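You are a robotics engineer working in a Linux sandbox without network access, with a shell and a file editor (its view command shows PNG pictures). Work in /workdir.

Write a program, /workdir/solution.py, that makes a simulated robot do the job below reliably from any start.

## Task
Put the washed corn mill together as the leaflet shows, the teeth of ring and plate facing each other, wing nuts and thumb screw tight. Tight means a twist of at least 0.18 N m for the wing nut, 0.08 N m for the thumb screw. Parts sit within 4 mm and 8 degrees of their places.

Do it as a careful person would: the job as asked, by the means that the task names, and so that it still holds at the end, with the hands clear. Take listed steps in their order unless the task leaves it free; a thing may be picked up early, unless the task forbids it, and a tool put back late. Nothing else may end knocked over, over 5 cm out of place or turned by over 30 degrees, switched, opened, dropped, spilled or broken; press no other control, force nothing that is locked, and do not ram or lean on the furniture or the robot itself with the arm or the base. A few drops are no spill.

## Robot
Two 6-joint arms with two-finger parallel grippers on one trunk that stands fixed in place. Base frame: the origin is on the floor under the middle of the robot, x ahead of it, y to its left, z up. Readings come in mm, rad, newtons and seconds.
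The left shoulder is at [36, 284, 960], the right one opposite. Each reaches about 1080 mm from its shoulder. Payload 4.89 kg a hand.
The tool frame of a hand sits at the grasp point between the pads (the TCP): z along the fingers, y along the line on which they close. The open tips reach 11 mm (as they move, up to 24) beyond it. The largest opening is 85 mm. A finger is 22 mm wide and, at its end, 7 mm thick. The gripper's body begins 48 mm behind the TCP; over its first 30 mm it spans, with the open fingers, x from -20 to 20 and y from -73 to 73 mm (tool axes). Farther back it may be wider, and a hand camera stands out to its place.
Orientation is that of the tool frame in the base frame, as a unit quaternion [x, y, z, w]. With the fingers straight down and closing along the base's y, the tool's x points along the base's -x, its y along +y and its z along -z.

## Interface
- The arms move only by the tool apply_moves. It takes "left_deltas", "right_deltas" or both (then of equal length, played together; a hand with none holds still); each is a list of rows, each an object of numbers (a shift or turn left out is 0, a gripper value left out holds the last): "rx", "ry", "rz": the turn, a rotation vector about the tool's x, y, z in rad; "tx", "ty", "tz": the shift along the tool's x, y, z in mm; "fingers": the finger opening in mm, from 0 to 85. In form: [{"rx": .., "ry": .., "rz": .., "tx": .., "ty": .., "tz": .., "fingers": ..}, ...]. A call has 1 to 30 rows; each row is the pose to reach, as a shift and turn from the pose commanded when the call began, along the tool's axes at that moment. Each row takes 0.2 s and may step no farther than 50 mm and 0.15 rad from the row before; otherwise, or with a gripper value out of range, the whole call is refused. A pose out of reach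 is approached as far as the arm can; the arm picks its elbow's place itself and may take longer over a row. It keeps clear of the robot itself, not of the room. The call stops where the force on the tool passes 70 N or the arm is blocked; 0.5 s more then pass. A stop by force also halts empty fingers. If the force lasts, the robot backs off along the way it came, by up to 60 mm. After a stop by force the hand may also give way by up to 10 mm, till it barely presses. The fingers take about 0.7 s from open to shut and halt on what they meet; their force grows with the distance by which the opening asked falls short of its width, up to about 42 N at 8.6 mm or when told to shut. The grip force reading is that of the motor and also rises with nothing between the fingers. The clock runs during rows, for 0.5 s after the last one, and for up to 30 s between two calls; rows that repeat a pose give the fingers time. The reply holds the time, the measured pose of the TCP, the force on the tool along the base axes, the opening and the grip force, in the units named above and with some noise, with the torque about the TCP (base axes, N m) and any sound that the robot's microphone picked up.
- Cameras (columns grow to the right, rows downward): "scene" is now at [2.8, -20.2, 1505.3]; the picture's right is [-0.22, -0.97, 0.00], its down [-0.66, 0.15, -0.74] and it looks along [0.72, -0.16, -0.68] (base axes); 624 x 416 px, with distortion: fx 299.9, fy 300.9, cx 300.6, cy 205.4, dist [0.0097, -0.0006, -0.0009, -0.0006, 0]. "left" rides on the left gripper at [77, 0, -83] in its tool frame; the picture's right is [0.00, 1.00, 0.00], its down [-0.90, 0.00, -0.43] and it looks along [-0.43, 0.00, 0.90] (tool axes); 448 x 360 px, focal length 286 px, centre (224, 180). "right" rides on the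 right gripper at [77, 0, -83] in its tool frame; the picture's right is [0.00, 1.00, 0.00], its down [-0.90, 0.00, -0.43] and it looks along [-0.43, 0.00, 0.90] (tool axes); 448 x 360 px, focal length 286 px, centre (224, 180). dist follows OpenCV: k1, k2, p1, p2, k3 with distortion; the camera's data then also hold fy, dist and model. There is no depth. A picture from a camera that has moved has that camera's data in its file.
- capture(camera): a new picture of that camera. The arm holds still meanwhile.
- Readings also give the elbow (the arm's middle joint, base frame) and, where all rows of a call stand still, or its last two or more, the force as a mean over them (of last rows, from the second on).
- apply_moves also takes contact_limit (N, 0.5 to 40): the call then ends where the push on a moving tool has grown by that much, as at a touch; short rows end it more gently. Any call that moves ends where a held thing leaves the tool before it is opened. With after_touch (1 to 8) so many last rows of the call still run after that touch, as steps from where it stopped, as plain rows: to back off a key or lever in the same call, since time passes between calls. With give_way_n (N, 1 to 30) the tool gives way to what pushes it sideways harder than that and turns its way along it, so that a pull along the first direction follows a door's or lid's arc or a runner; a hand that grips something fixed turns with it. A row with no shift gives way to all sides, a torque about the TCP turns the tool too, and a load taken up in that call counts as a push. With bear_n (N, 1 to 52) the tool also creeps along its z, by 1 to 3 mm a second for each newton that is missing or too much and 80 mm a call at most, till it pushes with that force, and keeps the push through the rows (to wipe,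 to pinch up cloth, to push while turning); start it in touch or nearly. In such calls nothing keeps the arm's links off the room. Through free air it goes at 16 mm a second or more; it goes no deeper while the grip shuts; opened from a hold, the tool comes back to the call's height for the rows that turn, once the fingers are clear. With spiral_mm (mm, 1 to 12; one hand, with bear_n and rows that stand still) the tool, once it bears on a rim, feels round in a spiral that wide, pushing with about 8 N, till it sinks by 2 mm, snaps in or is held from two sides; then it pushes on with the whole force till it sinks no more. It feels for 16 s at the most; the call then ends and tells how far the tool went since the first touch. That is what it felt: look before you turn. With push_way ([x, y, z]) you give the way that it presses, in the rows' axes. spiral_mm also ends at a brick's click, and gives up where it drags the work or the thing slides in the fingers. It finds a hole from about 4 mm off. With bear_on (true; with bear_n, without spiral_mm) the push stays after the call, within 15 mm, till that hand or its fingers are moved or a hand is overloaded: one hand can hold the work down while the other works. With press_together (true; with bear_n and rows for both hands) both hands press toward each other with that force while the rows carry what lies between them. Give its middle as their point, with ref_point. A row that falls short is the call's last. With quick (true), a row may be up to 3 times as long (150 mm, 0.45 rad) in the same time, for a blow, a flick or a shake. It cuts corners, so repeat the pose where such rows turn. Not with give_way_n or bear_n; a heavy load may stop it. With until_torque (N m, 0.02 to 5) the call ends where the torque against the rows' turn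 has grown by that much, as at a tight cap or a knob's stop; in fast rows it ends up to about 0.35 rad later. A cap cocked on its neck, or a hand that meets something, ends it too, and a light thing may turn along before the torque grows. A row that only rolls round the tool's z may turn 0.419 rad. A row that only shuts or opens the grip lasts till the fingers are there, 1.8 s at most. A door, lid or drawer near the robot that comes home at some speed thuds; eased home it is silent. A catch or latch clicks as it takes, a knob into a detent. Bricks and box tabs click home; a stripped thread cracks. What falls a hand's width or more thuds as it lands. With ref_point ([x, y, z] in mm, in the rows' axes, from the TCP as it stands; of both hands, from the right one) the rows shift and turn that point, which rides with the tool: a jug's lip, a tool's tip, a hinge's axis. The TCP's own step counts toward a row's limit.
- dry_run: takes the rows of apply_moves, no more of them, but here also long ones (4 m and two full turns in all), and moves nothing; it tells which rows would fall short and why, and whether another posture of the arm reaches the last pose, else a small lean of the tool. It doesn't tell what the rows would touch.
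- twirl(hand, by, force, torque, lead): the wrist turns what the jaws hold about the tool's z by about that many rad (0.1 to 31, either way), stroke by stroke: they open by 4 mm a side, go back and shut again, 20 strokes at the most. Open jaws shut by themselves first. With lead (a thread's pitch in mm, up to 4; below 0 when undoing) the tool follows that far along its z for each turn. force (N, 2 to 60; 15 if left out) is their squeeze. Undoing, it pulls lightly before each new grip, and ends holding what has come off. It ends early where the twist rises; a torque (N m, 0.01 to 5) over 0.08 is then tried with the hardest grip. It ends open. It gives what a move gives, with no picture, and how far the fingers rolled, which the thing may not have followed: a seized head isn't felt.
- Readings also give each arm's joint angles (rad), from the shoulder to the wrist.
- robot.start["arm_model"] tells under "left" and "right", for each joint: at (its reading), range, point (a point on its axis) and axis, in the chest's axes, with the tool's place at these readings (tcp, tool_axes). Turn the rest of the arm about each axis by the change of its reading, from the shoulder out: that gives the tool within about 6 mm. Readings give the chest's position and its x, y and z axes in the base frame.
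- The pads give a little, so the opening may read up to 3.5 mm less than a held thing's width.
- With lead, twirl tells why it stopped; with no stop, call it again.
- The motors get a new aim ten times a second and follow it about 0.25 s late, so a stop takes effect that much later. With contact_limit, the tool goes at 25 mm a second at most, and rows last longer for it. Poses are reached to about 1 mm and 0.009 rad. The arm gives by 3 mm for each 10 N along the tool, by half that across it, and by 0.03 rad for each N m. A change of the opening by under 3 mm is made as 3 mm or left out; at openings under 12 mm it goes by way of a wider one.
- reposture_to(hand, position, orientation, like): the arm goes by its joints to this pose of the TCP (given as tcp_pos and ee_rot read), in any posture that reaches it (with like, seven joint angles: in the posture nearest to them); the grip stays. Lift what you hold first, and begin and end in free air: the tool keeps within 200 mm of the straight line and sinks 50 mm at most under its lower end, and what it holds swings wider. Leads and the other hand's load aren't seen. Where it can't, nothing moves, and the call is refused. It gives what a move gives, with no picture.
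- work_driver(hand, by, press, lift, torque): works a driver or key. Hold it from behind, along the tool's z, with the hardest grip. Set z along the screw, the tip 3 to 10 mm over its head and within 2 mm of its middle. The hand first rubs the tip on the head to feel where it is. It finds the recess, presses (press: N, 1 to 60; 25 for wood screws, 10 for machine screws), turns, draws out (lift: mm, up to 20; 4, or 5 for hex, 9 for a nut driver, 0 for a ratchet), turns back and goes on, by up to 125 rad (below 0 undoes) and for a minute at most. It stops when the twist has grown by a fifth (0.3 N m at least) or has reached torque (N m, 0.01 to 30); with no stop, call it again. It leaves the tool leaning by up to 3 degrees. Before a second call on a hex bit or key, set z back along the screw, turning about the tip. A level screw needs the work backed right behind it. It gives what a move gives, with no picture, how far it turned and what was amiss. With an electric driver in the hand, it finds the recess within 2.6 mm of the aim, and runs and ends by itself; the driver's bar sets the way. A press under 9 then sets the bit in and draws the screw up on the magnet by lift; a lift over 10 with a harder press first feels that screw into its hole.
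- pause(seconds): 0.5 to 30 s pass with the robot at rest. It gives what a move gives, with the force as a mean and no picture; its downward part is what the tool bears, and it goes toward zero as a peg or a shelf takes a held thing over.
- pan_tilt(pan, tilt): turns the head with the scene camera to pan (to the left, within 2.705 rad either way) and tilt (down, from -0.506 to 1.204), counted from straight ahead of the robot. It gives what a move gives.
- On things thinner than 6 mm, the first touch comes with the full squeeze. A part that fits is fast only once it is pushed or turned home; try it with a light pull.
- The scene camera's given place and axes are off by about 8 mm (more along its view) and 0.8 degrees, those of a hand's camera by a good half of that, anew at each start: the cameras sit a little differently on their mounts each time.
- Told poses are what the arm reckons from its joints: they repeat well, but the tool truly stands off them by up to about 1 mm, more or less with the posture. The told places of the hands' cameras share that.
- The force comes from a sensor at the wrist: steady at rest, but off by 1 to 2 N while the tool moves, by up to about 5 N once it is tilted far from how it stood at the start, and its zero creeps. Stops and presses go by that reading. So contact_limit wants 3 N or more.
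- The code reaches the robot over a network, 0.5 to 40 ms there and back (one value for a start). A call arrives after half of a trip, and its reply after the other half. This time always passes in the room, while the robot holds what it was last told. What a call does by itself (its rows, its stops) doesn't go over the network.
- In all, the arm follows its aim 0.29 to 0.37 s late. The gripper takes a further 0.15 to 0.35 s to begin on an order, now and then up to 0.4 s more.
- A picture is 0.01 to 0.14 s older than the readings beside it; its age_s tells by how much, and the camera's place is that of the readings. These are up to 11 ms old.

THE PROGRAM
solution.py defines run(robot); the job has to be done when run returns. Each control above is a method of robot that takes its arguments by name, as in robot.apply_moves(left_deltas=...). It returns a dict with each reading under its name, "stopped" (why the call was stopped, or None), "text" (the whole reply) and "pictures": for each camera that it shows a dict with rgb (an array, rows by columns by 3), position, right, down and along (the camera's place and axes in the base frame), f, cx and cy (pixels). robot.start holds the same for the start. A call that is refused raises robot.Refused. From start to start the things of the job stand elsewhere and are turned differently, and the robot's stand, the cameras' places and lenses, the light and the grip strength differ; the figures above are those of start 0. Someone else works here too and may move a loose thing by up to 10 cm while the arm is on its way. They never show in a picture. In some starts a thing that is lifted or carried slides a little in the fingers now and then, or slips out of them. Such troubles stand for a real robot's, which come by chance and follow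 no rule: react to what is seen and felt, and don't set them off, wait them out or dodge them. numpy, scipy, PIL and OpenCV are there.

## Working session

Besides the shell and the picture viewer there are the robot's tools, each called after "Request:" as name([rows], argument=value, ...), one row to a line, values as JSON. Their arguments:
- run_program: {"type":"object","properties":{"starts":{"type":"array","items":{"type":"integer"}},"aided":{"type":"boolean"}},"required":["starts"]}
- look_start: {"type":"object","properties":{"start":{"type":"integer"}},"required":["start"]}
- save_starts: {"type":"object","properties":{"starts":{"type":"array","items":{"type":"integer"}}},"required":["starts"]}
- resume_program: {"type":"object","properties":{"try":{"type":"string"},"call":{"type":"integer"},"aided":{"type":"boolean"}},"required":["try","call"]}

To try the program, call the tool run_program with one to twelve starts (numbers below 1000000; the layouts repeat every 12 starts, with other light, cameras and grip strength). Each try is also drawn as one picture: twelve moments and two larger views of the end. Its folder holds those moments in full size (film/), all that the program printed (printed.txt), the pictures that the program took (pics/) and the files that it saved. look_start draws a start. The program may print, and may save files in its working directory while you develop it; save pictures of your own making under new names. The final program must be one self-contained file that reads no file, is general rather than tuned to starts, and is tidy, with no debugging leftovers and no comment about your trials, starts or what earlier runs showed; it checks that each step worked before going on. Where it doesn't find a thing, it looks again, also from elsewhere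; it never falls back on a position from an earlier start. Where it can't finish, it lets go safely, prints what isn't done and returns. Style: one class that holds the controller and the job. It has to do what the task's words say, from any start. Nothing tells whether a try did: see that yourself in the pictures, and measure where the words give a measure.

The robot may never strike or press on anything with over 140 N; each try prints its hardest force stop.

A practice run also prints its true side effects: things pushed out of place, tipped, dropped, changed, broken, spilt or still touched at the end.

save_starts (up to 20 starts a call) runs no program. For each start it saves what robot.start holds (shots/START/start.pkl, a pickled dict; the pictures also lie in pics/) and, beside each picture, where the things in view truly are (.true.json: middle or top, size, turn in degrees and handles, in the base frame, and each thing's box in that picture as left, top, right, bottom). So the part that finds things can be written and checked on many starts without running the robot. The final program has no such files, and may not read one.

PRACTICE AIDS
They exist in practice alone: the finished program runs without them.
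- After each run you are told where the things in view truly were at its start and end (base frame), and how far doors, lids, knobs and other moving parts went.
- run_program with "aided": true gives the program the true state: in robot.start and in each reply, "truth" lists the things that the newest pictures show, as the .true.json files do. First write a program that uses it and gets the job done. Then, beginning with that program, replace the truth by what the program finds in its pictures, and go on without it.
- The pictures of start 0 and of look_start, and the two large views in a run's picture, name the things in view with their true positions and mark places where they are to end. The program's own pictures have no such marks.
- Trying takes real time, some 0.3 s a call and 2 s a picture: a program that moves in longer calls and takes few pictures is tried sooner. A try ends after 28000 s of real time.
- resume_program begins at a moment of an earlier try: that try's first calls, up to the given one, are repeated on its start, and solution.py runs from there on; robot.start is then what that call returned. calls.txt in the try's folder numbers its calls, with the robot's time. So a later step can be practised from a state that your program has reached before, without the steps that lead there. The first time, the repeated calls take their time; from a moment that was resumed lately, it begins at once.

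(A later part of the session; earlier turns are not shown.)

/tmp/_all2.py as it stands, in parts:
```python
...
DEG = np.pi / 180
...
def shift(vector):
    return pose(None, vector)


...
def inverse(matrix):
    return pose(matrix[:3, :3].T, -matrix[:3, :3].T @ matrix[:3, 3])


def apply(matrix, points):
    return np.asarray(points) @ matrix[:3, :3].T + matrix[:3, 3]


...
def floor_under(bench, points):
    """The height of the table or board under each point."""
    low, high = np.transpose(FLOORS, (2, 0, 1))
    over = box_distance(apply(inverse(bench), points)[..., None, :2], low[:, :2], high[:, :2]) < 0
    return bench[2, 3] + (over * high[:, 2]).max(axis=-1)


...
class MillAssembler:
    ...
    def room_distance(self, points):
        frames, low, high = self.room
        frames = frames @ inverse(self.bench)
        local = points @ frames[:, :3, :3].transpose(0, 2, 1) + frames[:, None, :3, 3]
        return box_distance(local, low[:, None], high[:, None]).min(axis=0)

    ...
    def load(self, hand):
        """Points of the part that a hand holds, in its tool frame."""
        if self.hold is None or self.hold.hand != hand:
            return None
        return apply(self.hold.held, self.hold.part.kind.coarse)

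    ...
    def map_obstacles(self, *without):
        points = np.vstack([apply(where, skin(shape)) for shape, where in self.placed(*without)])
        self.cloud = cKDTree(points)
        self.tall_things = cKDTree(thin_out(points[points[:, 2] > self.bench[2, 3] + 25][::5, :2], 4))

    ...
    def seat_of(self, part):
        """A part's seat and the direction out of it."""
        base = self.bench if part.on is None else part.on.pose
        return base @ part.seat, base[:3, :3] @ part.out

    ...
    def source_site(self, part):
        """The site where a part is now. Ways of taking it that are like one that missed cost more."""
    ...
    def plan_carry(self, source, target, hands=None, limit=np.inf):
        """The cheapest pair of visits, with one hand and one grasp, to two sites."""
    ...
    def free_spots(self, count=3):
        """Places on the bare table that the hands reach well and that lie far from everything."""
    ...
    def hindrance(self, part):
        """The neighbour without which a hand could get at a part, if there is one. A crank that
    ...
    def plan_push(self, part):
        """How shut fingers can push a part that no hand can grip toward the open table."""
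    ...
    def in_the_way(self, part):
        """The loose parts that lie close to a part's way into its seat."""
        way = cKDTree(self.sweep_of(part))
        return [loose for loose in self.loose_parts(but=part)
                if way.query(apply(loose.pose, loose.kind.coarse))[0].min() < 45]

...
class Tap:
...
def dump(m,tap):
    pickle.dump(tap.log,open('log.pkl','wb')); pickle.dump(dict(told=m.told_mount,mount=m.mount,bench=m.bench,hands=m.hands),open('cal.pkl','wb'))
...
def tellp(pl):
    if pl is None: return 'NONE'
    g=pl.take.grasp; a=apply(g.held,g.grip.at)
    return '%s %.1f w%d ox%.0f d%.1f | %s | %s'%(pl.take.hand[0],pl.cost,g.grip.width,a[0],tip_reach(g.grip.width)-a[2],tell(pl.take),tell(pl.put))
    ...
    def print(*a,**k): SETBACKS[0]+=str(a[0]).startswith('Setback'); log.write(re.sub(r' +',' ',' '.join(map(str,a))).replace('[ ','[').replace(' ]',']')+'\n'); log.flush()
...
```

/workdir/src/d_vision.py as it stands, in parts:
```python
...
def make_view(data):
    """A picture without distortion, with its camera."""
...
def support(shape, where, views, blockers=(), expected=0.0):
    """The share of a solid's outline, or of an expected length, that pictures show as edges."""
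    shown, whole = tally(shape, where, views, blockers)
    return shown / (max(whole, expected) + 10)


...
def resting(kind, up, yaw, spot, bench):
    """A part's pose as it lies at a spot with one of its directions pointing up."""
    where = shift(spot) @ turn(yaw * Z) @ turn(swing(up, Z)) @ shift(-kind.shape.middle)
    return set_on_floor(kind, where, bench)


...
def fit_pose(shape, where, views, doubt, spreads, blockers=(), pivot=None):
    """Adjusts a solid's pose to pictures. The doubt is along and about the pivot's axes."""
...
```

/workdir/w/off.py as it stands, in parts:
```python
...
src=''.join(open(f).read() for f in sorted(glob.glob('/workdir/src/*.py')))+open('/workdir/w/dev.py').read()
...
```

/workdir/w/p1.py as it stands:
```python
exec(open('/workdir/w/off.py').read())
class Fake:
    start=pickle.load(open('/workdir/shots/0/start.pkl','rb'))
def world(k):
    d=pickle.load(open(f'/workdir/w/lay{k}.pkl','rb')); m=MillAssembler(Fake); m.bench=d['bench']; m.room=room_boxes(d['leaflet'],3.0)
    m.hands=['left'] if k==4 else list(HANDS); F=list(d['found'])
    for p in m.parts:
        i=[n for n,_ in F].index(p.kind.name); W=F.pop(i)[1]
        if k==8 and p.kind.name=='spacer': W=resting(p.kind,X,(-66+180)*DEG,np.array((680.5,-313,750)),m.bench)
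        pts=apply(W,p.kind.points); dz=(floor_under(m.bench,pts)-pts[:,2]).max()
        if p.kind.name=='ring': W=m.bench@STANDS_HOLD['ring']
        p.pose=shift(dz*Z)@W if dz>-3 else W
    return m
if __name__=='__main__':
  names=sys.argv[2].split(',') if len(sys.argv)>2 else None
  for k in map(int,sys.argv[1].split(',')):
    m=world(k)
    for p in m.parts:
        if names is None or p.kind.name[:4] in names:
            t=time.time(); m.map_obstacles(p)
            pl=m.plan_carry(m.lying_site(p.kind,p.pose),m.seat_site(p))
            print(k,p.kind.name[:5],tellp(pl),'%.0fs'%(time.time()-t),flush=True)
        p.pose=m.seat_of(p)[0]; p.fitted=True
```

```bash
cd /workdir && sed -n 660,730p runs/039_start852010/calls.txt | cut -c1-150; cat w/mont.py; python - <<'E'
import cv2,numpy as np,glob,os
F=sorted(glob.glob('/workdir/runs/039_start852010/pics/*.png'),key=lambda f:int(os.path.basename(f).split('_')[0]))
print([os.path.basename(f) for f in F if 640<int(os.path.basename(f).split('_')[0])<712])
G=[f for f in F if 670<int(os.path.basename(f).split('_')[0])<712][-12:]
ims=[cv2.putText(cv2.imread(f),os.path.basename(f),(3,14),0,.5,(0,255,255)) for f in G]
ims=[cv2.resize(i,(448,360)) for i in ims]
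while len(ims)<12: ims.append(ims[0]*0)
cv2.imwrite('/workdir/w/a.png',np.vstack([np.hstack(ims[i:i+4]) for i in (0,4,8)]))
E
```

```text
660 1543.0 s apply_moves
661 1543.0 s capture
662 1551.4 s apply_moves
663 1551.4 s capture
664 1555.6 s apply_moves
665 1555.6 s capture
666 1563.7 s apply_moves
667 1563.8 s capture
668 1568.6 s apply_moves
669 1568.6 s capture
670 1576.3 s apply_moves
671 1576.3 s capture
672 1580.3 s apply_moves
673 1580.3 s capture
674 1587.6 s apply_moves
675 1587.6 s capture
676 1592.1 s apply_moves
677 1592.1 s capture
678 1600.7 s apply_moves
679 1600.7 s capture
680 1605.3 s apply_moves
681 1605.3 s capture
682 1613.5 s apply_moves
683 1613.5 s capture
684 1618.4 s apply_moves
685 1618.4 s capture
686 1626.1 s apply_moves
687 1626.1 s capture
688 1630.4 s apply_moves
689 1630.4 s capture
690 1637.6 s apply_moves
691 1637.6 s capture
692 1643.3 s apply_moves
693 1643.3 s capture
694 1651.9 s apply_moves
695 1651.9 s capture
696 1656.2 s apply_moves
697 1656.2 s capture
698 1664.4 s apply_moves
699 1664.5 s capture
700 1669.3 s apply_moves
701 1669.3 s capture
702 1676.9 s apply_moves
703 1676.9 s capture
704 1681.3 s apply_moves
705 1681.3 s capture
706 1688.7 s apply_moves
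707 1688.7 s capture
708 1693.3 s apply_moves
709 1693.3 s capture
710 1700.9 s apply_moves
711 1700.9 s capture
712 1705.3 s apply_moves
713 1705.3 s capture
714 1713.7 s apply_moves
715 1713.7 s capture
716 1719.1 s apply_moves
717 1719.1 s capture
718 1727.6 s apply_moves
719 1727.6 s capture
720 1732.4 s apply_moves
721 1732.4 s capture
722 1739.9 s apply_moves
723 1739.9 s capture
724 1744.4 s apply_moves
725 1744.4 s capture
726 1752.2 s apply_moves
727 1752.2 s capture
728 1756.6 s apply_moves
729 1756.6 s capture
730 1763.4 s apply_moves
import sys, cv2, numpy as np
def mont(files, out, cols, scale=1.0, labels=True):
    ims=[]
    for f in files:
        im=cv2.imread(f) if isinstance(f,str) else f
        if scale!=1: im=cv2.resize(im,None,fx=scale,fy=scale,interpolation=cv2.INTER_CUBIC)
        if labels and isinstance(f,str): cv2.putText(im,f[-28:],(3,12),0,0.4,(0,255,255),1)
        ims.append(im)
    h=max(i.shape[0] for i in ims); w=max(i.shape[1] for i in ims)
    rows=(len(ims)+cols-1)//cols
    M=np.zeros((rows*h,cols*w,3),np.uint8)
    for k,i in enumerate(ims):
        r,c=divmod(k,cols); M[r*h:r*h+i.shape[0],c*w:c*w+i.shape[1]]=i
    cv2.imwrite(out,M)
if __name__=='__main__':
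    mont(sys.argv[4:],sys.argv[1],int(sys.argv[2]),float(sys.argv[3]))
['648_left.png', '650_left.png', '655_right.png', '657_right.png', '660_right.png', '662_right.png', '673_right.png', '675_right.png', '677_right.png', '679_right.png', '682_right.png', '684_right.png', '686_right.png', '688_right.png', '690_right.png', '692_right.png', '700_right.png', '702_right.png', '704_right.png', '706_right.png', '708_right.png', '711_right.png']
```

View /workdir/w/a.png

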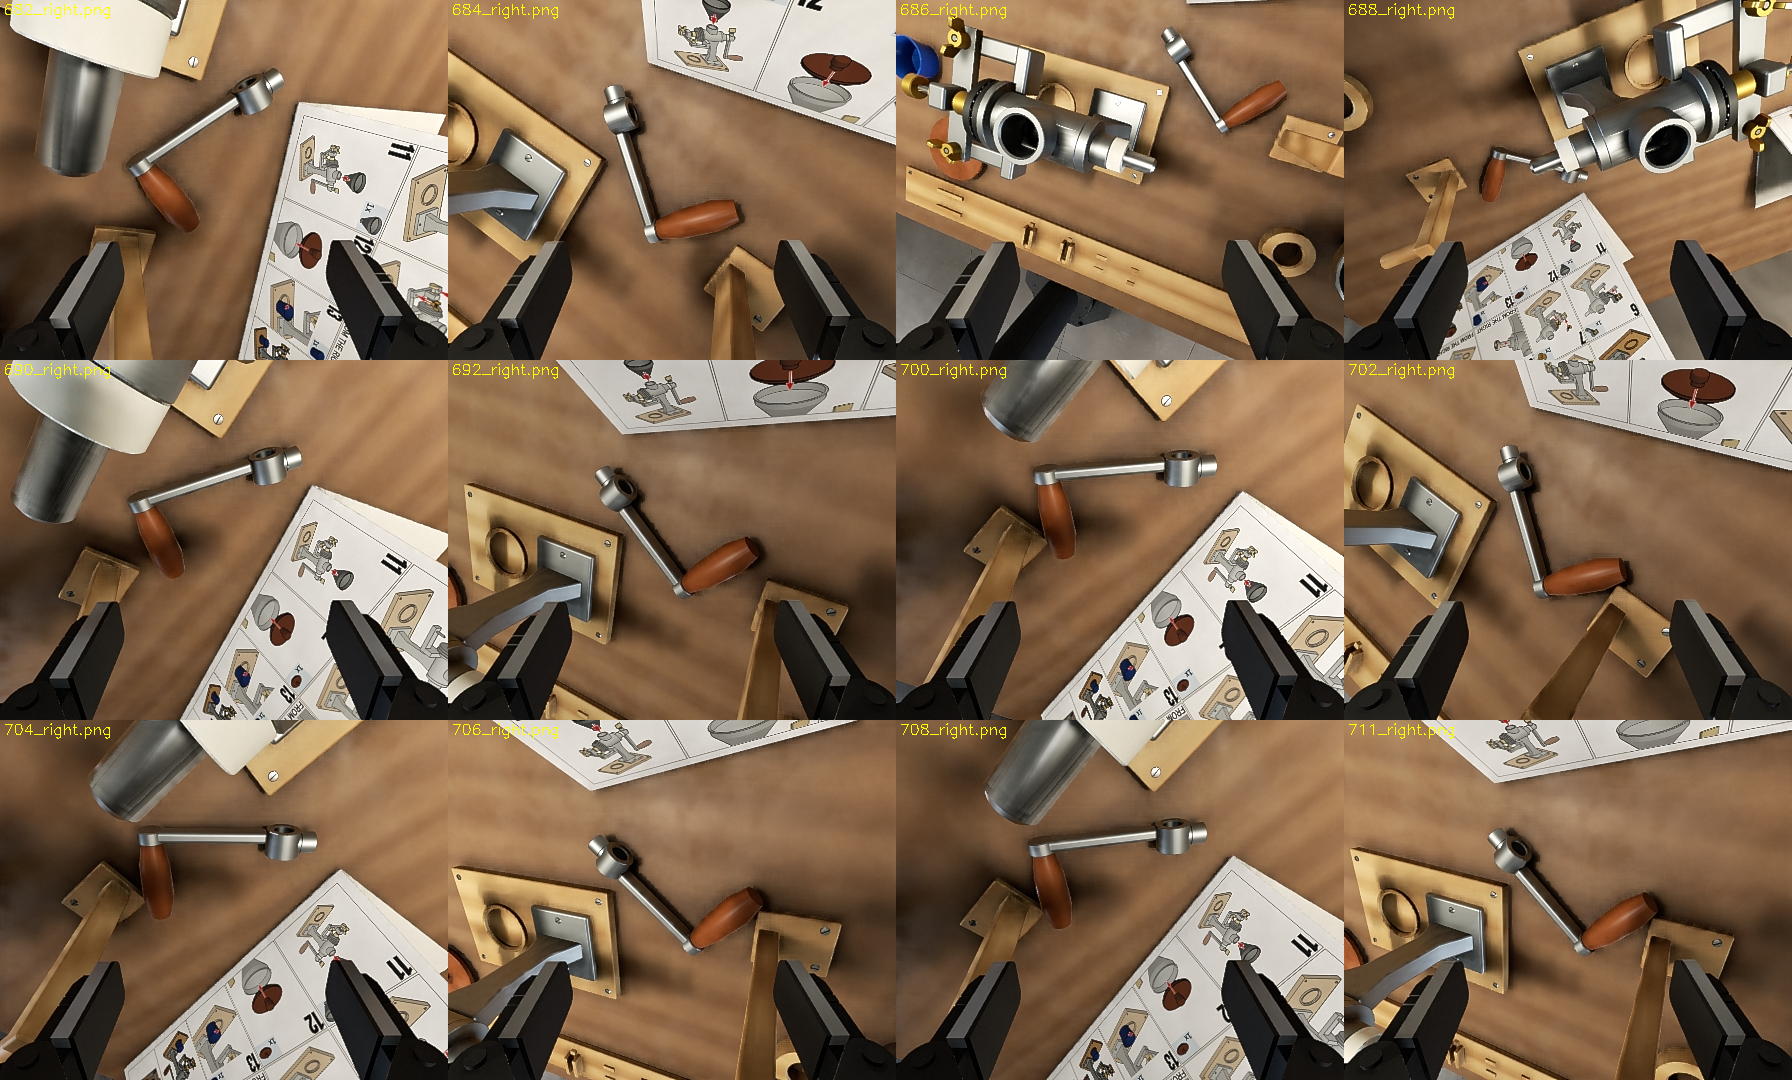

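```bash
cd /workdir && cat src/c_arm.py; cat w/mc.py
```

```text
# ------------------------------------------------------------------------------------------ arms
# Joint vectors hold the six joints that move. The left arm is the mirror image of the right one.

ARM_BASE = np.array([60.0, -420.0, 960.0])
UPPER_ARM, FOREARM, SIDE_STEP, WRIST_LINK, HAND_LENGTH = 425.0, 392.0, 134.0, 100.0, 242.0
JOINT_LOW = np.array([-2.0, -1.5, 0.16, -1.05, -2.85, -2.98])
JOINT_HIGH = np.array([2.0, 1.9, 2.7, 4.66, 2.85, 2.98])
JOINT_WEIGHT = np.array([1.5, 1.5, 1.0, 0.6, 0.6, 0.3])
STRAIGHT_WRIST = 0.22  # with the fifth joint nearer to zero, a tool pose leaves the posture open
SIDES = (1, -1)
FINGERS_DOWN = np.diag([-1.0, 1.0, -1.0])
MIRROR = {"right": np.eye(4), "left": np.diag([1.0, -1.0, 1.0, 1.0])}
CAMERA_MOUNT = frame((-0.4305, 0, 0.9026), (-0.9026, 0, -0.4305), (76.5, 0, -84.0))
OPEN = 85.0
JOINT_LEVER = np.array([700.0, 600.0, 400.0, 280.0, 250.0, 100.0])
FOLDED = np.array([-0.7, -0.5, 2.1, 1.6, 1.57, 0.0])  # out of the head camera's sight
TRUNK = (np.array([(-150, -560, 0), (-150, -90, 0)]), np.array([(190, 560, 830), (90, 90, 1650)]))
TRAVEL_MARGIN = 14.0
TRAVEL_HEIGHT = TABLE_TOP + 90  # above every loose part, wherever it may have been put
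CARRY_HEIGHT = TABLE_TOP + 40  # a load is kept low, where a fall does little harm


def arm_chain(hand, joints):
    """The tool's pose, and the points that the arm's links run through."""
    swivel, lift, elbow, pitch, yaw, roll = joints
    at_elbow = UPPER_ARM * np.array([np.sin(lift), 0, np.cos(lift)])
    at_wrist = at_elbow + FOREARM * np.array([np.sin(lift + elbow), 0, np.cos(lift + elbow)])
    wrist = spin(1, lift + elbow - pitch)
    axes = wrist @ spin(0, np.pi / 2 - yaw) @ spin(2, -roll) @ FINGERS_DOWN
    last = at_wrist + SIDE_STEP * Y + WRIST_LINK * wrist[:, 0]
    points = [138 * Y, at_elbow + 138 * Y, at_elbow + 7 * Y, at_wrist + 7 * Y,
              at_wrist + SIDE_STEP * Y, last, last + 110 * axes[:, 2]]
    base = MIRROR[hand] @ pose(spin(2, swivel), ARM_BASE)
    return base @ pose(axes, last + HAND_LENGTH * axes[:, 2]) @ MIRROR[hand], apply(base, points)


def postures_for(hand, tools, side):
    """The joints for an array of tool poses, with the wrist bent to one side (1 or -1), and
    whether the arm can take them."""
    mirror = np.diag(MIRROR[hand]).astype(tools.dtype)
    x, y, z, tcp = (tools[..., :3, :] * mirror * mirror[:3, None]).T
    wrist = [tcp[n] - HAND_LENGTH * z[n] - float(ARM_BASE[n]) for n in range(3)]
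    out = np.maximum(np.hypot(wrist[0], wrist[1]), SIDE_STEP)
    swivel = np.arctan2(wrist[1], wrist[0]) - np.arcsin(SIDE_STEP / out)
    cos, sin = np.cos(swivel), np.sin(swivel)
    yaw = side * np.arccos(np.clip(cos * z[1] - sin * z[0], -1, 1))
    slope = np.arctan2(-side * (cos * z[0] + sin * z[1]), -side * z[2])
    level, steep = np.cos(slope), np.sin(slope)
    ahead, up = np.sqrt(out ** 2 - SIDE_STEP ** 2) - WRIST_LINK * level, wrist[2] + WRIST_LINK * steep
    bend = np.clip((ahead ** 2 + up ** 2 - UPPER_ARM ** 2 - FOREARM ** 2) / (2 * UPPER_ARM * FOREARM), -1, 1)
    elbow = np.arccos(bend)
    lift = np.arctan2(ahead, up) - np.arctan2(FOREARM * np.sin(elbow), UPPER_ARM + FOREARM * bend)
    along_x, along_y = (level * (cos * axis[0] + sin * axis[1]) - steep * axis[2] for axis in (x, y))
    joints = np.array([swivel, lift, elbow, wrap(lift + elbow - slope - 1.8) + 1.8, yaw,
                       np.arctan2(along_y, -along_x)]).T
    return joints, (np.all((joints > JOINT_LOW) & (joints < JOINT_HIGH), axis=-1)
                    & (out > SIDE_STEP + 20) & (np.abs(yaw) > STRAIGHT_WRIST))


def joints_for(hand, tool, side=1):
    """The joints for a tool pose, or None if it is out of reach."""
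    joints, possible = postures_for(hand, tool, side)
    return joints if possible else None


def arm_ball_table():
    """Balls that cover the arm: their middles as blends of the chain's points, and their radii."""
    links = ((0, 0.125, 1, 8, 70), (1, 0.33, 1, 3, 86), (2, 0.06, 0.94, 15, 58),  # link, from, to, count, radius
             (2, 1, 1, 1, 70), (3, -0.18, 1, 7, 60), (4, -0.18, 1, 6, 52), (5, -0.18, 0.95, 6, 43))
    knots = np.eye(7)
    balls = [((1 - share) * knots[link] + share * knots[link + 1], radius)
             for link, *shares, radius in links for share in np.linspace(*shares)]
    return np.array([b[0] for b in balls]), np.array([b[1] for b in balls], float)


ARM_BLEND, ARM_RADII = arm_ball_table()
LONG_LINKS = slice(0, 29)  # the balls of the upper arm and forearm, which the hand can fold onto


def arm_points(hand, joints):
    tool, chain = arm_chain(hand, joints)
    return np.vstack([ARM_BLEND @ chain, apply(tool, [-20 * Z])])


FOLDED_ARMS = {hand: arm_points(hand, FOLDED) for hand in HANDS}


def tip_reach(opening):
    """How far the finger tips stand beyond the TCP at an opening."""
    return np.sqrt(57.5 ** 2 - (opening / 2 - 5.6) ** 2) - 33.0


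PADS = [0, 7]  # their numbers among the hand's boxes


def hand_boxes(narrow, wide):
    """Boxes (low and high corners, tool frame) round the hand between two openings."""
    inner, outer = narrow / 2, wide / 2
    long, short = tip_reach(max(narrow, 11.0)), tip_reach(wide)
    finger = [((-11, inner, short - 38), (11, outer + 8, long)),
              ((-8, inner + 6, short - 38), (8, outer + 14, long - 17)),
              ((-19.5, inner + 1, short - 58), (19.5, outer + 20, long - 36)),
              ((-14, inner + 8, short - 60), (14, outer + 31, long - 42)),
              ((-19.5, max(inner - 14, 0), -95), (19.5, outer + 20, long - 53)),
              ((-14, 20, -80), (14, max(outer + 31, 48 + 0.6 * outer), long - 57)),
              ((-14, 20, -95), (14, max(outer + 31, 61 + 0.2 * outer), long - 72))]
    opposite = [((low[0], -high[1], low[2]), (high[0], -low[1], high[2])) for low, high in finger]
    body = [((-25, -43, -92), (25, 43, -62)), ((-29, -43, -145), (29, 43, -86)),
            ((-39, -30, -145), (39, 30, -86)), ((-53, -18, -121), (-30, 18, -78)),
            ((30, -20, -127), (101, 20, -74))]
    boxes = np.array(finger + opposite + body, float)
    return boxes[:, 0], boxes[:, 1]


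OPEN_HAND, SHUT_HAND = hand_boxes(OPEN, OPEN), hand_boxes(0, 0)


def other(hand):
    return HANDS[hand == "left"]


def effort(start, goal):
    """A measure of the way between two postures; passing the straight wrist counts extra."""
    return np.abs(goal - start) @ JOINT_WEIGHT + 1.5 * (start[4] * goal[4] < 0)


def strain(joints):
    """A cost for postures near the joints' ends, the stretched elbow or the straight wrist."""
    to_ends = np.minimum(joints - JOINT_LOW, JOINT_HIGH - joints)
    to_straight = np.abs(joints[..., 4]) - STRAIGHT_WRIST
    return 5 * (np.maximum(0.3 - to_ends, 0).sum(axis=-1) + np.maximum(0.3 - to_straight, 0))


def legs(start, goal):
    """The postures of a joint move; through the straight wrist only the fifth joint turns."""
    if start[4] * goal[4] > 0:
        return [start, goal]
    before = start + (goal - start) * start[4] / (start[4] - goal[4])
    after = before.copy()
    after[4] = 0.3 * np.sign(goal[4])
    before[4] = -after[4]
    return [start, before, after, goal]


def sweep(hand, start, goal, step):
    """Tool poses, one for each row, along a straight line in joint space. The last one comes twice,
    so that the arm does not cut the corner there."""
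    flips = start[4] * goal[4] < 0
    for count in itertools.count(7 if flips else 1, 2 if flips else 1):
        tools = [arm_chain(hand, joints)[0] for joints in np.linspace(start, goal, count + 1)]
        steps = np.array([six_of(inverse(a) @ b) for a, b in itertools.pairwise(tools)])
        if (norm(steps[:, :3]).max() < step and norm(steps[:, 3:]).max() < 0.135
                and np.abs(goal - start).max() / count < 0.2):
            return tools[1:] + tools[-1:]


def line(start, goal, step, turn_step=0.13):
    """Tool poses, one for each row, along a straight line."""
    six = six_of(inverse(start) @ goal)
    count = int(max(norm(six[:3]) / step, norm(six[3:]) / turn_step)) + 1
    return [start @ small_move(six * share) for share in np.arange(1, count + 1) / count]


def polyline(waypoints, step):
    return [tool for start, goal in itertools.pairwise(waypoints) for tool in line(start, goal, step)]


def finger_poses(opening):
    """The two fingers in the tool frame; a finger's origin is at the tip of its gripping face."""
    tip = shift((0, opening / 2, tip_reach(opening)))
    return tip, turn(np.pi * Z) @ tip


FINGER = solid([block((-11.4, 11.4), (-0.3, 7), (-38, 0.4), "black"),
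                slab(0, (-7.5, 7.5), [(6, -2), (9, -2), (14, -20), (16, -45), (6, -45)], "black"),
                slab(0, (-20, 20), [(1, -39), (18, -36), (60, -62), (60, -90), (-8, -90)], "black")])


# ---------------------------------------------------------------------------------------- grasps

ROOM_TO_OPEN = 10.0  # the fingers come and go this much wider than the part
LEAST_GAP, AMPLE_GAP = 0.5, 6.0
CARRY_COST = 4.0  # what one more carry costs by itself
PATIENCE = 36  # so many steps are spent on one part at the most
AWKWARD = 8.0  # a carry that costs more is done only where nothing easier is found
OVER_THE_WINGS = 18.0  # the lift that takes the finger tips off a nut or screw
PLAY = 38 * DEG  # how far loose fingers turn before they take the wings along
STROKE = np.pi + PLAY

# The offsets at which a seat is felt for, and the ways in which a part may slide between the pads.
PECKS = [np.zeros(2)] + sorted(1.2 * np.array(list(itertools.product(range(-4, 5), range(-2, 3)))),
                               key=lambda offset: norm(offset / (1.6, 1)))[:25]
SLIDES = [shift((x, 0, z)) @ turn(tip * Y, 15 * Z) for x, z, tip in
          itertools.product((-6, 0, 6), (-5, 0, 5), (-0.25, 0, 0.25))]


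def gap_to(boxes, points):
    """The least distance between the hand's boxes and points in the tool frame."""
    return box_distance(points[:, None], *boxes).min()


def grasps_of(kind):
    """The ways to hold a part: its pose in the tool frame, with what goes with that."""
    grasps = []
    for place in kind.grips:
        square = frame(np.cross(place.across, Y if abs(place.across[1]) < 0.9 else X),
                       place.across, place.at)
        asides = np.unique(place.play * np.array([-1, -0.6, 0, 0.6, 1] if place.play > 3 else [-1, 0, 1]))
        flips = (0,) if kind.round and not place.at[0] and place.across is X else (0, np.pi)
        for flip, roll in itertools.product(flips, np.arange(0, 360, 10 if place.rough else 5) * DEG):
            turned = square @ turn(roll * Y) @ turn(flip * Z)
            for aside, depth in itertools.product(asides, (2.5, 4.5, 7, 11)):
                tool = turned @ shift((aside, 0, depth - tip_reach(place.width)))
                grasps.append(SimpleNamespace(held=inverse(tool), tool=tool, grip=place, sound=None,
                                              cost=place.cost + (aside / 8) ** 2 + 10 / depth))
    return grasps


def with_grasps(kind, grasps):
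    """Notes grasps in a kind, also as arrays."""
    kind.grasps = grasps
    kind.tools = np.float32([grasp.tool for grasp in grasps])
    kind.widths = np.array([grasp.grip.width for grasp in grasps])
    kind.rough = np.array([grasp.grip.rough for grasp in grasps])
    kind.costs = np.float32([grasp.cost for grasp in grasps])
    return kind


def is_sound(kind, grasp):
    """Whether only the pads touch the part in a grasp."""
    if grasp.sound is None:
        width = grasp.grip.width
        gaps = box_distance(apply(grasp.held, kind.coarse)[:, None],
                            *hand_boxes(width, width + ROOM_TO_OPEN)).min(axis=0)
        grasp.sound = bool(gaps[PADS].min() > -0.7 and np.delete(gaps, PADS).min() > 1.5)
    return grasp.sound


def distrust(kind, failed, by):
    """Makes the grasps dearer that are like one that has failed."""
    kind.costs[(kind.widths == failed.grip.width)
               & (kind.tools[:, :3, 2] @ failed.tool[:3, 2] > np.cos(15 * DEG))] += by


def lies_low(kind, where):
    """Whether a part lies so flat that the finger tips have to go right down to the table."""
    return kind.name in ("wing nut", "thumb screw") and abs(where[2, 1]) > 0.8 and where[2, 3] < TABLE_TOP + 24


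def alike(kind, where, any_turn=False):
    """The poses that are as good as a given one."""
    if kind.round and abs(where[2, 2]) < 0.999:
        where = frame(where[:3, 2], Z, where[:3, 3])
    angles = np.arange(24) * 15 * DEG if kind.round or any_turn else [0]
    twins = kind.twins[:1] if any_turn else kind.twins
    return [where @ twin @ turn(angle * Z) for twin in twins for angle in angles]


def tipping(kind, where, up):
    """The angle by which a part has to be tipped for one of its directions to point up."""
    ups = [twin[:3, :3].T @ where[2, :3] for twin in kind.twins]
    if kind.round:
        return min(abs(angle_between(up, Z) - angle_between(now, Z)) for now in ups)
    return min(angle_between(up, now) for now in ups)


def unfinished(source, up):
    """What it costs to leave a part with a side up from which no way on is known."""
    return 60 + 15 * (tipping(source.kind, source.poses[0], up) < 0.5) + 5 * angle_between(up, source.kind.rests[0])


def nearest_alike(part, goal, where):
    """Of the poses that are as good as the goal, the one that is least turned from a given one."""
    goal = max((goal @ twin for twin in part.kind.twins), key=lambda option: option[:3, 2] @ where[:3, 2])
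    if part.kind.round or part.thread:
        return pose((turn(swing(where[:3, 2], goal[:3, 2])) @ where)[:3, :3], goal[:3, 3])
    return goal


def site_for(kind, poses, out, most_lean=100 * DEG, floor=TABLE_TOP):
    """A place where a part is taken or put, in one of several poses, and the shift that frees it.

    Its entries pair a grasp with a pose. For each hand, entry and wrist side `costs` holds what the
    posture costs, and for each entry `gaps` holds the room that the hand has there at the most.
    """
    if kind.grasps is None:
        with_grasps(kind, grasps_of(kind))
    heights = np.float32(poses)[:, 2] @ kind.tools
    gaps = heights[..., 3] - floor
    for width in np.unique(kind.widths):
        corners = corners_of(*hand_boxes(width, width + ROOM_TO_OPEN))
        corners = np.float32(corners[ConvexHull(corners).vertices])
        gaps[kind.widths == width] += (heights[kind.widths == width, :, :3] @ corners.T).min(axis=2)
    grasp_of, pose_of = np.nonzero((gaps > LEAST_GAP) & (-heights[..., 2] > np.cos(most_lean)))
    tools = np.float32(poses)[pose_of, :3] @ kind.tools[grasp_of]
    leaning = 1.5 * np.arccos(np.clip(-tools[:, 2, 2], -1, 1)) ** 2
    costs = np.full((2, len(tools), 2), np.inf, np.float32)
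    for hand, side in itertools.product(range(2), range(2)):
        joints, possible = postures_for(HANDS[hand], tools, SIDES[side])
        costs[hand, possible, side] = leaning[possible] + strain(joints[possible]) + 0.7 * side
    return SimpleNamespace(kind=kind, poses=poses, out=out, grasp_of=grasp_of, pose_of=pose_of, tools=tools,
                           costs=costs, gaps=gaps[grasp_of, pose_of], measured=set(), visits={},
                           starts=np.searchsorted(grasp_of, np.arange(len(kind.grasps) + 1)))


def crowding(gaps):
    """The cost of having little room round the hand."""
    return np.where(gaps < LEAST_GAP, np.inf, 6 / (np.clip(gaps, 0, AMPLE_GAP) + 1) - 6 / (AMPLE_GAP + 1))


def least_costs(site):
    """For each hand and grasp: what a visit to a site costs at least."""
    costs = np.full((2, len(site.starts) - 1), np.inf, np.float32)
    used = np.diff(site.starts) > 0
    costs[:, used] = np.minimum.reduceat(np.minimum(*site.costs.T).T + crowding(site.gaps),
                                         site.starts[:-1][used], axis=1)
    return costs


def best_entry(site, hand, grasp):
    """The least cost of a visit with a hand and a grasp, and the index (hand, entry, side)."""
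    entries = slice(*site.starts[grasp:grasp + 2])
    costs = site.costs[hand, entries] + crowding(site.gaps[entries])[:, None]
    entry, side = divmod(int(costs.argmin()), 2)
    return costs[entry, side], (hand, entries.start + entry, side)


def similar_entries(site, entry, points, within):
    """The entries at which points of the tool frame are near to where they are at a given one."""
    entries = np.arange(len(site.tools))
    for number, point in enumerate(np.float32([(*point, 1) for point in points])):
        places = (site.tools[entries] if number else site.tools).reshape(-1, 4) @ point
        offsets = places.reshape(-1, 3) - site.tools[entry] @ point
        entries = entries[np.einsum("ij,ij->i", offsets, offsets) < within ** 2]
    return entries
# Monte Carlo of planning from dropped poses: mc.py first last [v]
exec(open('/workdir/w/p1.py').read().split("if __name__")[0])
import builtins
V=len(sys.argv)>2
def print(*a,**k):
    if V: builtins.print(*a,**k,flush=True)
def case(seed):
    R=np.random.default_rng(seed); k=R.choice([0,2,3,4,5,6,7,8,9,10,11]); i=seed%13; m=world(k)
    for p in m.parts[:i]: p.pose=m.seat_of(p)[0]; p.fitted=True
    p=m.parts[i]; m.map_obstacles(p); a,b=apply(p.pose,p.kind.shape.middle),m.seat_of(p)[0][:3,3]+m.seat_of(p)[1]*p.clear
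    while True:
        s=a+(b-a)*min(R.uniform(0,1.4),1)+R.normal(size=3)*50; s[2]=750; l=apply(inverse(m.bench),s)
        W=resting(p.kind,p.kind.rests[R.integers(len(p.kind.rests))],R.uniform(0,7),s,m.bench); P=apply(W,p.kind.coarse)
        hi=P[P[:,2]>floor_under(m.bench,P)+2.5]; L=apply(inverse(m.bench),P)
        if L[:,0].min()>-285 and L[:,1].max()<362 and L[:,1].min()>-530 and m.cloud.query(hi)[0].min()>1.6 and m.room_distance(hi).min()>0: break
    p.pose=W; return m,p,'%d L%d %s at %s up %s'%(seed,k,p.kind.name[:5],l[:2].round(),W[2,:3].round(1))
if __name__=='__main__':
  for seed in eval('['+sys.argv[1]+']'):
    m,p,txt=case(seed); t=time.time(); o=[]; seat=False
    def aside(q):
        m.map_obstacles(q); pl,_=m.plan_move(q,True); o.append('aside %s %s'%(q.kind.name,pl and 'ok'))
        if pl: q.pose=pl.put.pose
    for q in m.in_the_way(p): aside(q)
    for hop in range(8):
        m.map_obstacles(p); pl,seat=m.plan_move(p,False)
        if pl is None:
            try:
                q=m.hindrance(p)
                if q: aside(q); continue
                m.map_obstacles(p); u=m.plan_push(p); u.slide=(u.way_out[0]-u.way_in[-1])[:3,3]; p.pose=set_on_floor(p.kind,shift(u.slide)@p.pose,m.bench); o.append('push%s'%(u.slide@m.bench[:3,:2]).round())
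                if p.kind.name=='lid' and p.pose[2,2]<-.99: p.pose=resting(p.kind,p.kind.rests[2],np.arctan2(u.slide[1],u.slide[0])+np.pi,p.pose[:3,3],m.bench)
                continue
            except Setback as e: o.append('NO HOLD'); break
        o.append('%.0f/w%d'%(pl.cost,pl.take.grasp.grip.width))
        if seat: break
        p.pose=pl.put.pose; o[-1]+='%s'%p.pose[2,:3].round(1)
    builtins.print('ok  ' if seat else 'FAIL',txt,*o,'%.0fs'%(time.time()-t),flush=True)
```

```bash
cd /workdir && cat src/e_motion.py
```

```text
class Setback(Exception):
    """A step did not come out as it should."""


class Mishap(Setback):
    """A part has slipped or was moved, through no fault of the plan."""


class MillAssembler:
    """Moves the arms, finds the parts and puts them together."""

    def __init__(self, robot):
        self.robot = robot
        self.state = dict(robot.start)  # the latest readings
        self.random = np.random.default_rng(0)
        self.aim = {hand: self.tool(hand) for hand in HANDS}  # the commanded tool poses
        self.told_mount = {hand: inverse(self.tool(hand)) @ make_view(robot.start["pictures"][hand]).pose
                           for hand in HANDS}
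        self.mount = dict(self.told_mount)  # the hand cameras' calibrated poses in the tool frames
        self.hands = []  # those that reach the mill and are calibrated
        self.parts = leaflet_steps()
        self.doubted = []  # parts that have to be looked at before anything else is done
        self.hold = None  # the part that is held, and how
        self.bench = None
        self.room = None
        self.cloud = None  # points on the mill, the stands and the parts
        self.tall_things = None  # the ground plan of the taller ones

    # ------------------------------------------------------------------------------- readings

    def tool(self, hand):
        return pose(Rotation.from_quat(self.state[hand + "_ee_rot"]).as_matrix(),
                    self.state[hand + "_tcp_pos"])

    def joints(self, hand):
        return np.delete(self.state[hand + "_joint angles"], 2)

    def side(self, hand):
        return 1 if self.joints(hand)[4] > 0 else -1

    def opening(self, hand):
        return float(np.clip(self.state[hand + "_gripper_width"], 0, OPEN + 0.5))

    def force(self, hand):
        return np.array(self.state[hand + "_contact_force"], float)

    def torque(self, hand):
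        return np.array(self.state[hand + "_ft_torque"], float)

    # ------------------------------------------------------------------------------ clearance

    def room_distance(self, points):
        frames, low, high = self.room
        frames = frames @ inverse(self.bench)
        local = points @ frames[:, :3, :3].transpose(0, 2, 1) + frames[:, None, :3, 3]
        return box_distance(local, low[:, None], high[:, None]).min(axis=0)

    def arm_leeway(self, hand, tool, chain, margin=15.0):
        """How much nearer an arm may come to the robot, the room or the things."""
        balls = ARM_BLEND @ chain
        ends = apply(tool, [(0, 0, 0), (0, 45, -55), (0, -45, -55), (77, 0, -95)])
        others = (FOLDED_ARMS[other(hand)] if self.bench is not None
                  else arm_points(other(hand), self.joints(other(hand))))
        leeway = min(gap_to(OPEN_HAND, (balls[LONG_LINKS] - tool[:3, 3]) @ tool[:3, :3]) - 68,
                     norm(np.vstack([balls, ends])[:, None] - others).min() - 190,
                     box_distance(np.vstack([balls[11:], ends])[:, None], *TRUNK).min() - 90)
        if self.bench is None:
            return leeway
        return min(leeway, np.min(self.room_distance(balls) - ARM_RADII) - 12,
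                   np.min(self.cloud.query(balls, distance_upper_bound=110)[0] - ARM_RADII) - margin)

    def points_clearance(self, points, enough):
        """The least distance of points from the room and the things, up to what is enough."""
        return min(enough, self.room_distance(points).min(),
                   self.cloud.query(points, distance_upper_bound=enough)[0].min())

    def nearest_to_hand(self, tool, boxes, enough):
        """The hand's distance from the room and the things, up to what is enough, and the point
        of a thing that is so near, if any."""
        low, high = boxes
        least, culprit = min(enough, self.room_distance(apply(tool, corners_of(low, high))).min()), None
        middles, radii = apply(tool, (low + high) / 2), norm(high - low) / 2 + enough
        near = self.cloud.query(middles, distance_upper_bound=radii.max())[0] < radii
        for box in np.nonzero(near)[0]:
            if least < 0:
                break
            points = self.cloud.data[self.cloud.query_ball_point(middles[box], radii[box])]
            gaps = box_distance((points - tool[:3, 3]) @ tool[:3, :3], low[box], high[box])
            if gaps.min() < least:
                least, culprit = gaps.min(), points[gaps.argmin()]
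        return least, culprit

    def hand_clearance(self, tool, boxes, enough):
        return self.nearest_to_hand(tool, boxes, enough)[0]

    def may_travel(self, hand, joints, opening, load=None, margin=TRAVEL_MARGIN):
        """Whether a posture lies in free air. The load is given as points in the tool frame."""
        tool, chain = arm_chain(hand, joints)
        if self.arm_leeway(hand, tool, chain) < 0:
            return False
        if self.bench is None:
            return True
        boxes = hand_boxes(opening, opening)
        lowest = (TRAVEL_HEIGHT if load is None else CARRY_HEIGHT) + margin - TRAVEL_MARGIN
        if apply(tool, corners_of(*boxes))[:, 2].min() < lowest:
            return False
        if load is not None:
            points = apply(tool, load)
            if points[:, 2].min() < lowest or self.points_clearance(points, margin) < margin:
                return False
        return self.hand_clearance(tool, boxes, margin) >= margin

    # ---------------------------------------------------------------------------------- moves

    def send(self, hand, tools, fingers=None, **options):
        """Plays tool poses as rows. Tells whether the hand got to the last one."""
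        for first in range(0, len(tools), 30):
            rows = [dict(zip(("tx", "ty", "tz", "rx", "ry", "rz"),
                             six_of(inverse(self.aim[hand]) @ tool).round(5).tolist()))
                    for tool in tools[first:first + 30]]
            if fingers is not None:
                rows[0]["fingers"] = float(np.clip(fingers, 0, OPEN))
            self.state = self.robot.apply_moves(**{hand + "_deltas": rows}, **options)
            if self.state["stopped"] or any(words in self.state["text"] for words in ("out of reach", "leant")):
                self.aim[hand] = self.aim_after_stop(hand, tools[first:first + 30])
                return False
            self.aim[hand] = tools[first + len(rows) - 1]
        if apart(self.aim[hand], self.tool(hand)) > 8:
            self.aim[hand] = self.tool(hand)
            return False
        return True

    def aim_after_stop(self, hand, tools):
        """After a touch the commanded pose lies on the rows' line, else it is the measured one."""
        tool = self.tool(hand)
        if "on the row's line" not in self.state["text"]:
            return tool
        aim = min(polyline([self.aim[hand]] + tools, 0.2), key=lambda there: apart(there, tool))
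        return aim if apart(aim, tool) < 8 else tool

    def follow(self, hand, waypoints, step=20.0, **options):
        """Moves the tool in straight lines."""
        return self.send(hand, polyline([self.aim[hand]] + waypoints, step), **options)

    def set_fingers(self, hand, opening):
        self.send(hand, [self.aim[hand]], fingers=opening)

    def load(self, hand):
        """Points of the part that a hand holds, in its tool frame."""
        if self.hold is None or self.hold.hand != hand:
            return None
        return apply(self.hold.held, self.hold.part.kind.coarse)

    def leg_is_clear(self, hand, start, goal):
        opening, load = self.opening(hand), self.load(hand)
        for a, b in itertools.pairwise(legs(start, goal)):
            count = int(np.abs(b - a) @ JOINT_LEVER / 25) + 2
            for share in self.random.permutation(np.linspace(0, 1, count)[1:]):
                if not self.may_travel(hand, a + share * (b - a), opening, load):
                    return False
        return True

    def route(self, hand, start, goal):
        """Postures from start to goal with clear legs between them, grown from both ends."""
        if self.leg_is_clear(hand, start, goal):
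            return [start, goal]
        trees = [[start]], [[goal]]
        for attempt in range(500):
            grown, facing = trees[attempt % 2], trees[1 - attempt % 2]
            path = grown[self.random.integers(len(grown))]
            via = path[-1] + self.random.normal(size=6) * (0.1 + attempt / 400) / JOINT_WEIGHT ** 0.5
            via[1:3] += (FOLDED[1:3] - via[1:3]) * self.random.uniform(0, 0.5)
            via = np.clip(via, JOINT_LOW, JOINT_HIGH)
            if abs(via[4]) < 0.3 or not self.leg_is_clear(hand, path[-1], via):
                continue
            grown.append(path + [via])
            nearest = min(facing, key=lambda p: effort(p[-1], via))
            if self.leg_is_clear(hand, nearest[-1], via):
                whole = grown[-1] + nearest[::-1]
                return self.shortened(hand, whole[::-1] if attempt % 2 else whole)
        return None

    def shortened(self, hand, path):
        """A path without the postures that can be skipped."""
        for skip in range(len(path) - 1, 1, -1):
            if self.leg_is_clear(hand, path[0], path[skip]):
                return path[:1] + self.shortened(hand, path[skip:])
        return path if len(path) < 3 else path[:1] + self.shortened(hand, path[1:])

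    def risk(self, tools, load):
        """For each tool pose: how bad it would be if the load fell from there."""
        middle = (load.min(axis=0) + load.max(axis=0)) / 2
        points = np.array(tools)[:, :3] @ np.r_[middle, 1]
        local = apply(inverse(self.bench), points)
        beside = self.tall_things.query(points[:, :2])[0] - min(norm(load - middle).max(), 50)
        astray = np.maximum(box_distance(local[:, :2], *SAFE_AREA), 0)
        return (local[:, 2] / 130) ** 2 + np.clip(4 - beside / 5, 0, 6) + np.minimum(astray / 30, 6) ** 2

    def made_safer(self, hand, path, load):
        """Bends a loaded arm's path toward where a fall would do little harm."""
        def risk(postures):
            return sum(30 + np.abs(b - a) @ JOINT_LEVER * self.risk(
                [arm_chain(hand, joints)[0] for joints in np.linspace(a, b, 7)], load).mean()
                for leg in itertools.pairwise(postures) for a, b in itertools.pairwise(legs(*leg)))

        least = risk(path)
        for _ in range(300):
            first = self.random.integers(len(path) - 1)
            last = min(first + self.random.integers(1, 4), len(path) - 1)
            near = self.random.dirichlet(np.ones(last + 1 - first)) @ path[first:last + 1]
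            tool = shift(self.random.normal(size=3) * (90, 60, 40)) @ arm_chain(hand, near)[0]
            via = joints_for(hand, tool, 1 if near[4] > 0 else -1)
            if via is None or abs(via[4]) < 0.3:
                continue
            trial = path[:first + 1] + [via] + path[last:]
            if (risk(trial) < least and self.leg_is_clear(hand, path[first], via)
                    and self.leg_is_clear(hand, via, path[last])):
                path, least = trial, risk(trial)
        return path

    def travel(self, hand, goal):
        """Takes the arm to a posture through free air. Tells whether it got there."""
        load = self.load(hand)
        for _ in range(3):
            path = self.route(hand, self.joints(hand), goal)
            if path is None:
                print("  no route", self.joints(hand), goal, [self.may_travel(hand, j, self.opening(hand), self.load(hand)) for j in (self.joints(hand), goal)])  #DBG
                return False
            if load is not None:
                path = self.made_safer(hand, path, load)
            tools = [tool for leg in itertools.pairwise(path) for a, b in itertools.pairwise(legs(*leg))
                     for tool in sweep(hand, a, b, 44 if load is None else 28)]
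            if self.send(hand, line(self.aim[hand], tools[0], 48, 0.145) + tools[1:]):
                self.aim[hand] = tools[-1] @ small_move(0.5 * six_of(inverse(tools[-1]) @ self.tool(hand)))
                return True
            if self.state["stopped"]:
                return False
        return False
```

```bash
cd /workdir && export OMP_NUM_THREADS=1 && grep -n "def fit_pose" -A22 src/d_vision.py && grep -n "def resting" -A14 src/*.py && cat > w/k1.py <<'E'
exec(open('/workdir/w/p1.py').read().split("if __name__")[0])
def views(run,ns):
    V=[]
    for n in ns:
        f=glob.glob(f'/workdir/runs/{run}/pics/{n:03d}_*.png')[0]; d=json.load(open(f[:-3]+'json')); bgr=cv2.imread(f)
        v=make_view(dict(d,rgb=bgr[...,::-1])); v.bgr=bgr; V.append(v)
    return V
def crank_case():
    m=world(10)
    for p in m.parts[:8]: p.pose=m.seat_of(p)[0]; p.fitted=True
    lid=m.parts[11]; lid.pose=resting(lid.kind,Z,0,np.array((771.,40,750)),m.bench)
    p=m.parts[8]; V=views('039_start852010',[684,692,700,704]); best=[]
    for up in p.kind.rests[1:]:
        for yaw in np.arange(0,360,5)*DEG:
            W=resting(p.kind,up,yaw,np.array((971.,-314,750)),m.bench)
            best.append((support(p.kind.shape,fit_pose(p.kind.shape,W,V[:1],(8,8,8,.05,.05,.05),(8,4,2),[]),V[:1],[]),W))
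    s,W=max(best,key=by_score); p.pose=W
    return m,p,s
if __name__=='__main__':
    m,p,s=crank_case(); print(s); print((inverse(m.bench)@p.pose).round(2)); pickle.dump(p.pose,open('/workdir/w/crank039.pkl','wb'))
    m.map_obstacles(p); src=m.source_site(p)
    for h in range(2):
      for g in p.kind.grips:
        sel=np.array([p.kind.grasps[i].grip is g for i in src.grasp_of]); print(h,g.at,g.width,sel.sum(),np.isfinite(src.costs[h][sel]).sum(0))
    t=time.time(); pl=m.plan_carry(src,src); print(tellp(pl),time.time()-t)
E
python w/k1.py
```

```text
412:def fit_pose(shape, where, views, doubt, spreads, blockers=(), pivot=None):
413-    """Adjusts a solid's pose to pictures. The doubt is along and about the pivot's axes."""
414-    pivot = shift(apply(where, shape.middle)) if pivot is None else pivot
415-    rest = inverse(pivot) @ where
416-
417-    def place(x, view):
418-        return inverse(view.pose) @ pivot @ small_move(x) @ rest
419-
420-    sightings = [(view, shape, partial(place, view=view), blockers) for view in views]
421-    return pivot @ small_move(fit_edges(sightings, doubt, spreads)) @ rest
422-
423-
424-def stripes(kind, where, view):
425-    """How plainly the face of ring or plate that is turned to a camera shows teeth, 0 to 1."""
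426-    front = apply(inverse(where), view.pose[:3, 3])[2] > 0
427-    angles = np.arange(192) * 2 * np.pi / 192
428-    circle = np.c_[24.5 * np.cos(angles), 24.5 * np.sin(angles), np.full(192, 6.6 * front)]
429-    light = np.log(sample(view.image, project(view, apply(where, circle))[None])[0, :, 1] + 20)
430-    waves = np.abs((np.diff(light, append=light[0]) * np.exp(24j * angles)).reshape(6, -1).mean(axis=1))
431-    return float(np.clip(np.median(waves) / 0.03 - 0.3, 0, 1))
432-
433-
434-def ends_shown(shape, where, views, blockers):
src/d_vision.py:318:def resting(kind, up, yaw, spot, bench):
src/d_vision.py-319-    """A part's pose as it lies at a spot with one of its directions pointing up."""
src/d_vision.py-320-    where = shift(spot) @ turn(yaw * Z) @ turn(swing(up, Z)) @ shift(-kind.shape.middle)
src/d_vision.py-321-    return set_on_floor(kind, where, bench)
src/d_vision.py-322-
src/d_vision.py-323-
src/d_vision.py-324-def difference(kind, a, b):
src/d_vision.py-325-    """How far a part's rim moves from one pose to another, turns that don't show left aside."""
src/d_vision.py-326-    middle = kind.shape.middle
src/d_vision.py-327-    axes = slice(2, 3) if kind.round else slice(0, 3)
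src/d_vision.py-328-    turned = min(norm(((a @ twin)[:3, axes] - b[:3, axes]).T).max() for twin in kind.twins)
src/d_vision.py-329-    return norm(apply(a, middle) - apply(b, middle)) + turned * kind.shape.radius
src/d_vision.py-330-
src/d_vision.py-331-
src/d_vision.py-332-def distinct(kind, poses, count):
0.6060060989207284
[[  -0.02   -0.77    0.64   95.96]
 [  -0.02    0.64    0.76 -130.72]
 [  -1.      0.     -0.03   12.96]
 [   0.      0.      0.      1.  ]]
0 [0. 0. 0.] 26 0 [0 0]
0 [0. 0. 0.] 26 0 [0 0]
0 [0. 0. 0.] 26 0 [0 0]
0 [ 0. -6.  0.] 26 0 [0 0]
0 [   0.  -40. -100.] 24.6 0 [0 0]
0 [   0.  -40. -100.] 24.6 76 [0 0]
0 [  0.   3. -62.] 12.8 0 [0 0]
0 [  0.   3. -50.] 8 79 [0 0]
1 [0. 0. 0.] 26 0 [0 0]
1 [0. 0. 0.] 26 0 [0 0]
1 [0. 0. 0.] 26 0 [0 0]
1 [ 0. -6.  0.] 26 0 [0 0]
1 [   0.  -40. -100.] 24.6 0 [0 0]
1 [   0.  -40. -100.] 24.6 76 [42  3]
1 [  0.   3. -62.] 12.8 0 [0 0]
1 [  0.   3. -50.] 8 79 [47  6]
NONE 0.13170838356018066
```

```bash
cd /workdir && export OMP_NUM_THREADS=1 && cat > w/mc4.py <<'E'
# first-step Monte Carlo: can a dropped part be taken or pushed at all?  mc4.py part first last [sigma]
exec(open('/workdir/w/p1.py').read().split("if __name__")[0])
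import builtins
def print(*a,**k): pass
def case(i,seed,sigma=65):
    R=np.random.default_rng(seed*13+i); k=R.choice([0,1,2,3,4,5,6,7,8,9,10,11]); m=world(0 if k==1 else k)
    if k==1:
        m.bench=shift(200*Y)@m.bench
        for p in m.parts: p.pose=shift(200*Y)@p.pose
    for p in m.parts[:i]: p.pose=m.seat_of(p)[0]; p.fitted=True
    p=m.parts[i]
    for c in m.parts[:i+1]:
        for q in m.in_the_way(c):
            if q is not p: m.map_obstacles(q); q.pose=resting(q.kind,q.kind.rests[0],0,m.free_spots()[0],m.bench)
    m.map_obstacles(p); a,b=apply(p.pose,p.kind.shape.middle),m.seat_of(p)[0][:3,3]+m.seat_of(p)[1]*p.clear
    while True:
        s=a+(b-a)*min(R.uniform(0,1.4),1)+R.normal(size=3)*sigma; s[2]=750; l=apply(inverse(m.bench),s)
        W=resting(p.kind,p.kind.rests[R.integers(len(p.kind.rests))],R.uniform(0,7),s,m.bench); P=apply(W,p.kind.coarse)
        hi=P[P[:,2]>floor_under(m.bench,P)+2.5]; L=apply(inverse(m.bench),P)
        if L[:,0].min()>-285 and L[:,1].max()<362 and L[:,1].min()>-530 and m.cloud.query(hi)[0].min()>1.6 and m.room_distance(hi).min()>0: break
    p.pose=W; return m,p,'%d/%d L%d %s at %s up %s'%(i,seed,k,p.kind.name[:5],l[:2].round(),W[2,:3].round(1))
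def first(m,p):
    m.map_obstacles(p); src=m.source_site(p); pl=m.plan_carry(src,src)
    if pl: return 'take'
    if m.hindrance(p): return 'aside'
    m.map_obstacles(p)
    try: m.plan_push(p); return 'push'
    except Setback: return 'NONE'
if __name__=='__main__':
  import collections
  for i in eval('['+sys.argv[1]+']'):
    C=collections.Counter()
    for seed in range(int(sys.argv[2]),int(sys.argv[3])):
        m,p,txt=case(i,seed,*map(float,sys.argv[4:])); t=time.time(); r=first(m,p); C[r]+=1
        if r in('NONE','push'): builtins.print(r,txt,'%.0fs'%(time.time()-t),flush=True)
    builtins.print('==',i,dict(C),flush=True)
E
(timeout 550 python w/mc4.py 8 0 60 > w/o1.txt 2>&1 &) ; timeout 550 python w/mc4.py 8 60 120 > w/o2.txt 2>&1; sleep 5; cat w/o1.txt w/o2.txt
```

```text
push 8/6 L11 crank at [  78. -242.] up [ 1.  0. -0.] 1s
push 8/9 L5 crank at [  56. -180.] up [ 1.  0. -0.] 1s
push 8/10 L7 crank at [  68. -190.] up [ 1.  0. -0.] 1s
push 8/19 L2 crank at [  34. -296.] up [-1.  0. -0.] 2s
push 8/27 L5 crank at [  72. -243.] up [ 1.  0. -0.] 1s
push 8/33 L6 crank at [155. -84.] up [ 0. -1.  0.] 1s
NONE 8/52 L1 crank at [ 163. -207.] up [ 1.  0. -0.] 1s
== 8 {'take': 52, 'push': 6, 'aside': 1, 'NONE': 1}
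push 8/65 L1 crank at [  99. -288.] up [ 0. -1.  0.] 2s
push 8/85 L9 crank at [  85. -356.] up [-1.  0. -0.] 1s
push 8/110 L1 crank at [  62. -191.] up [ 0. -1.  0.] 1s
== 8 {'take': 57, 'push': 3}
```

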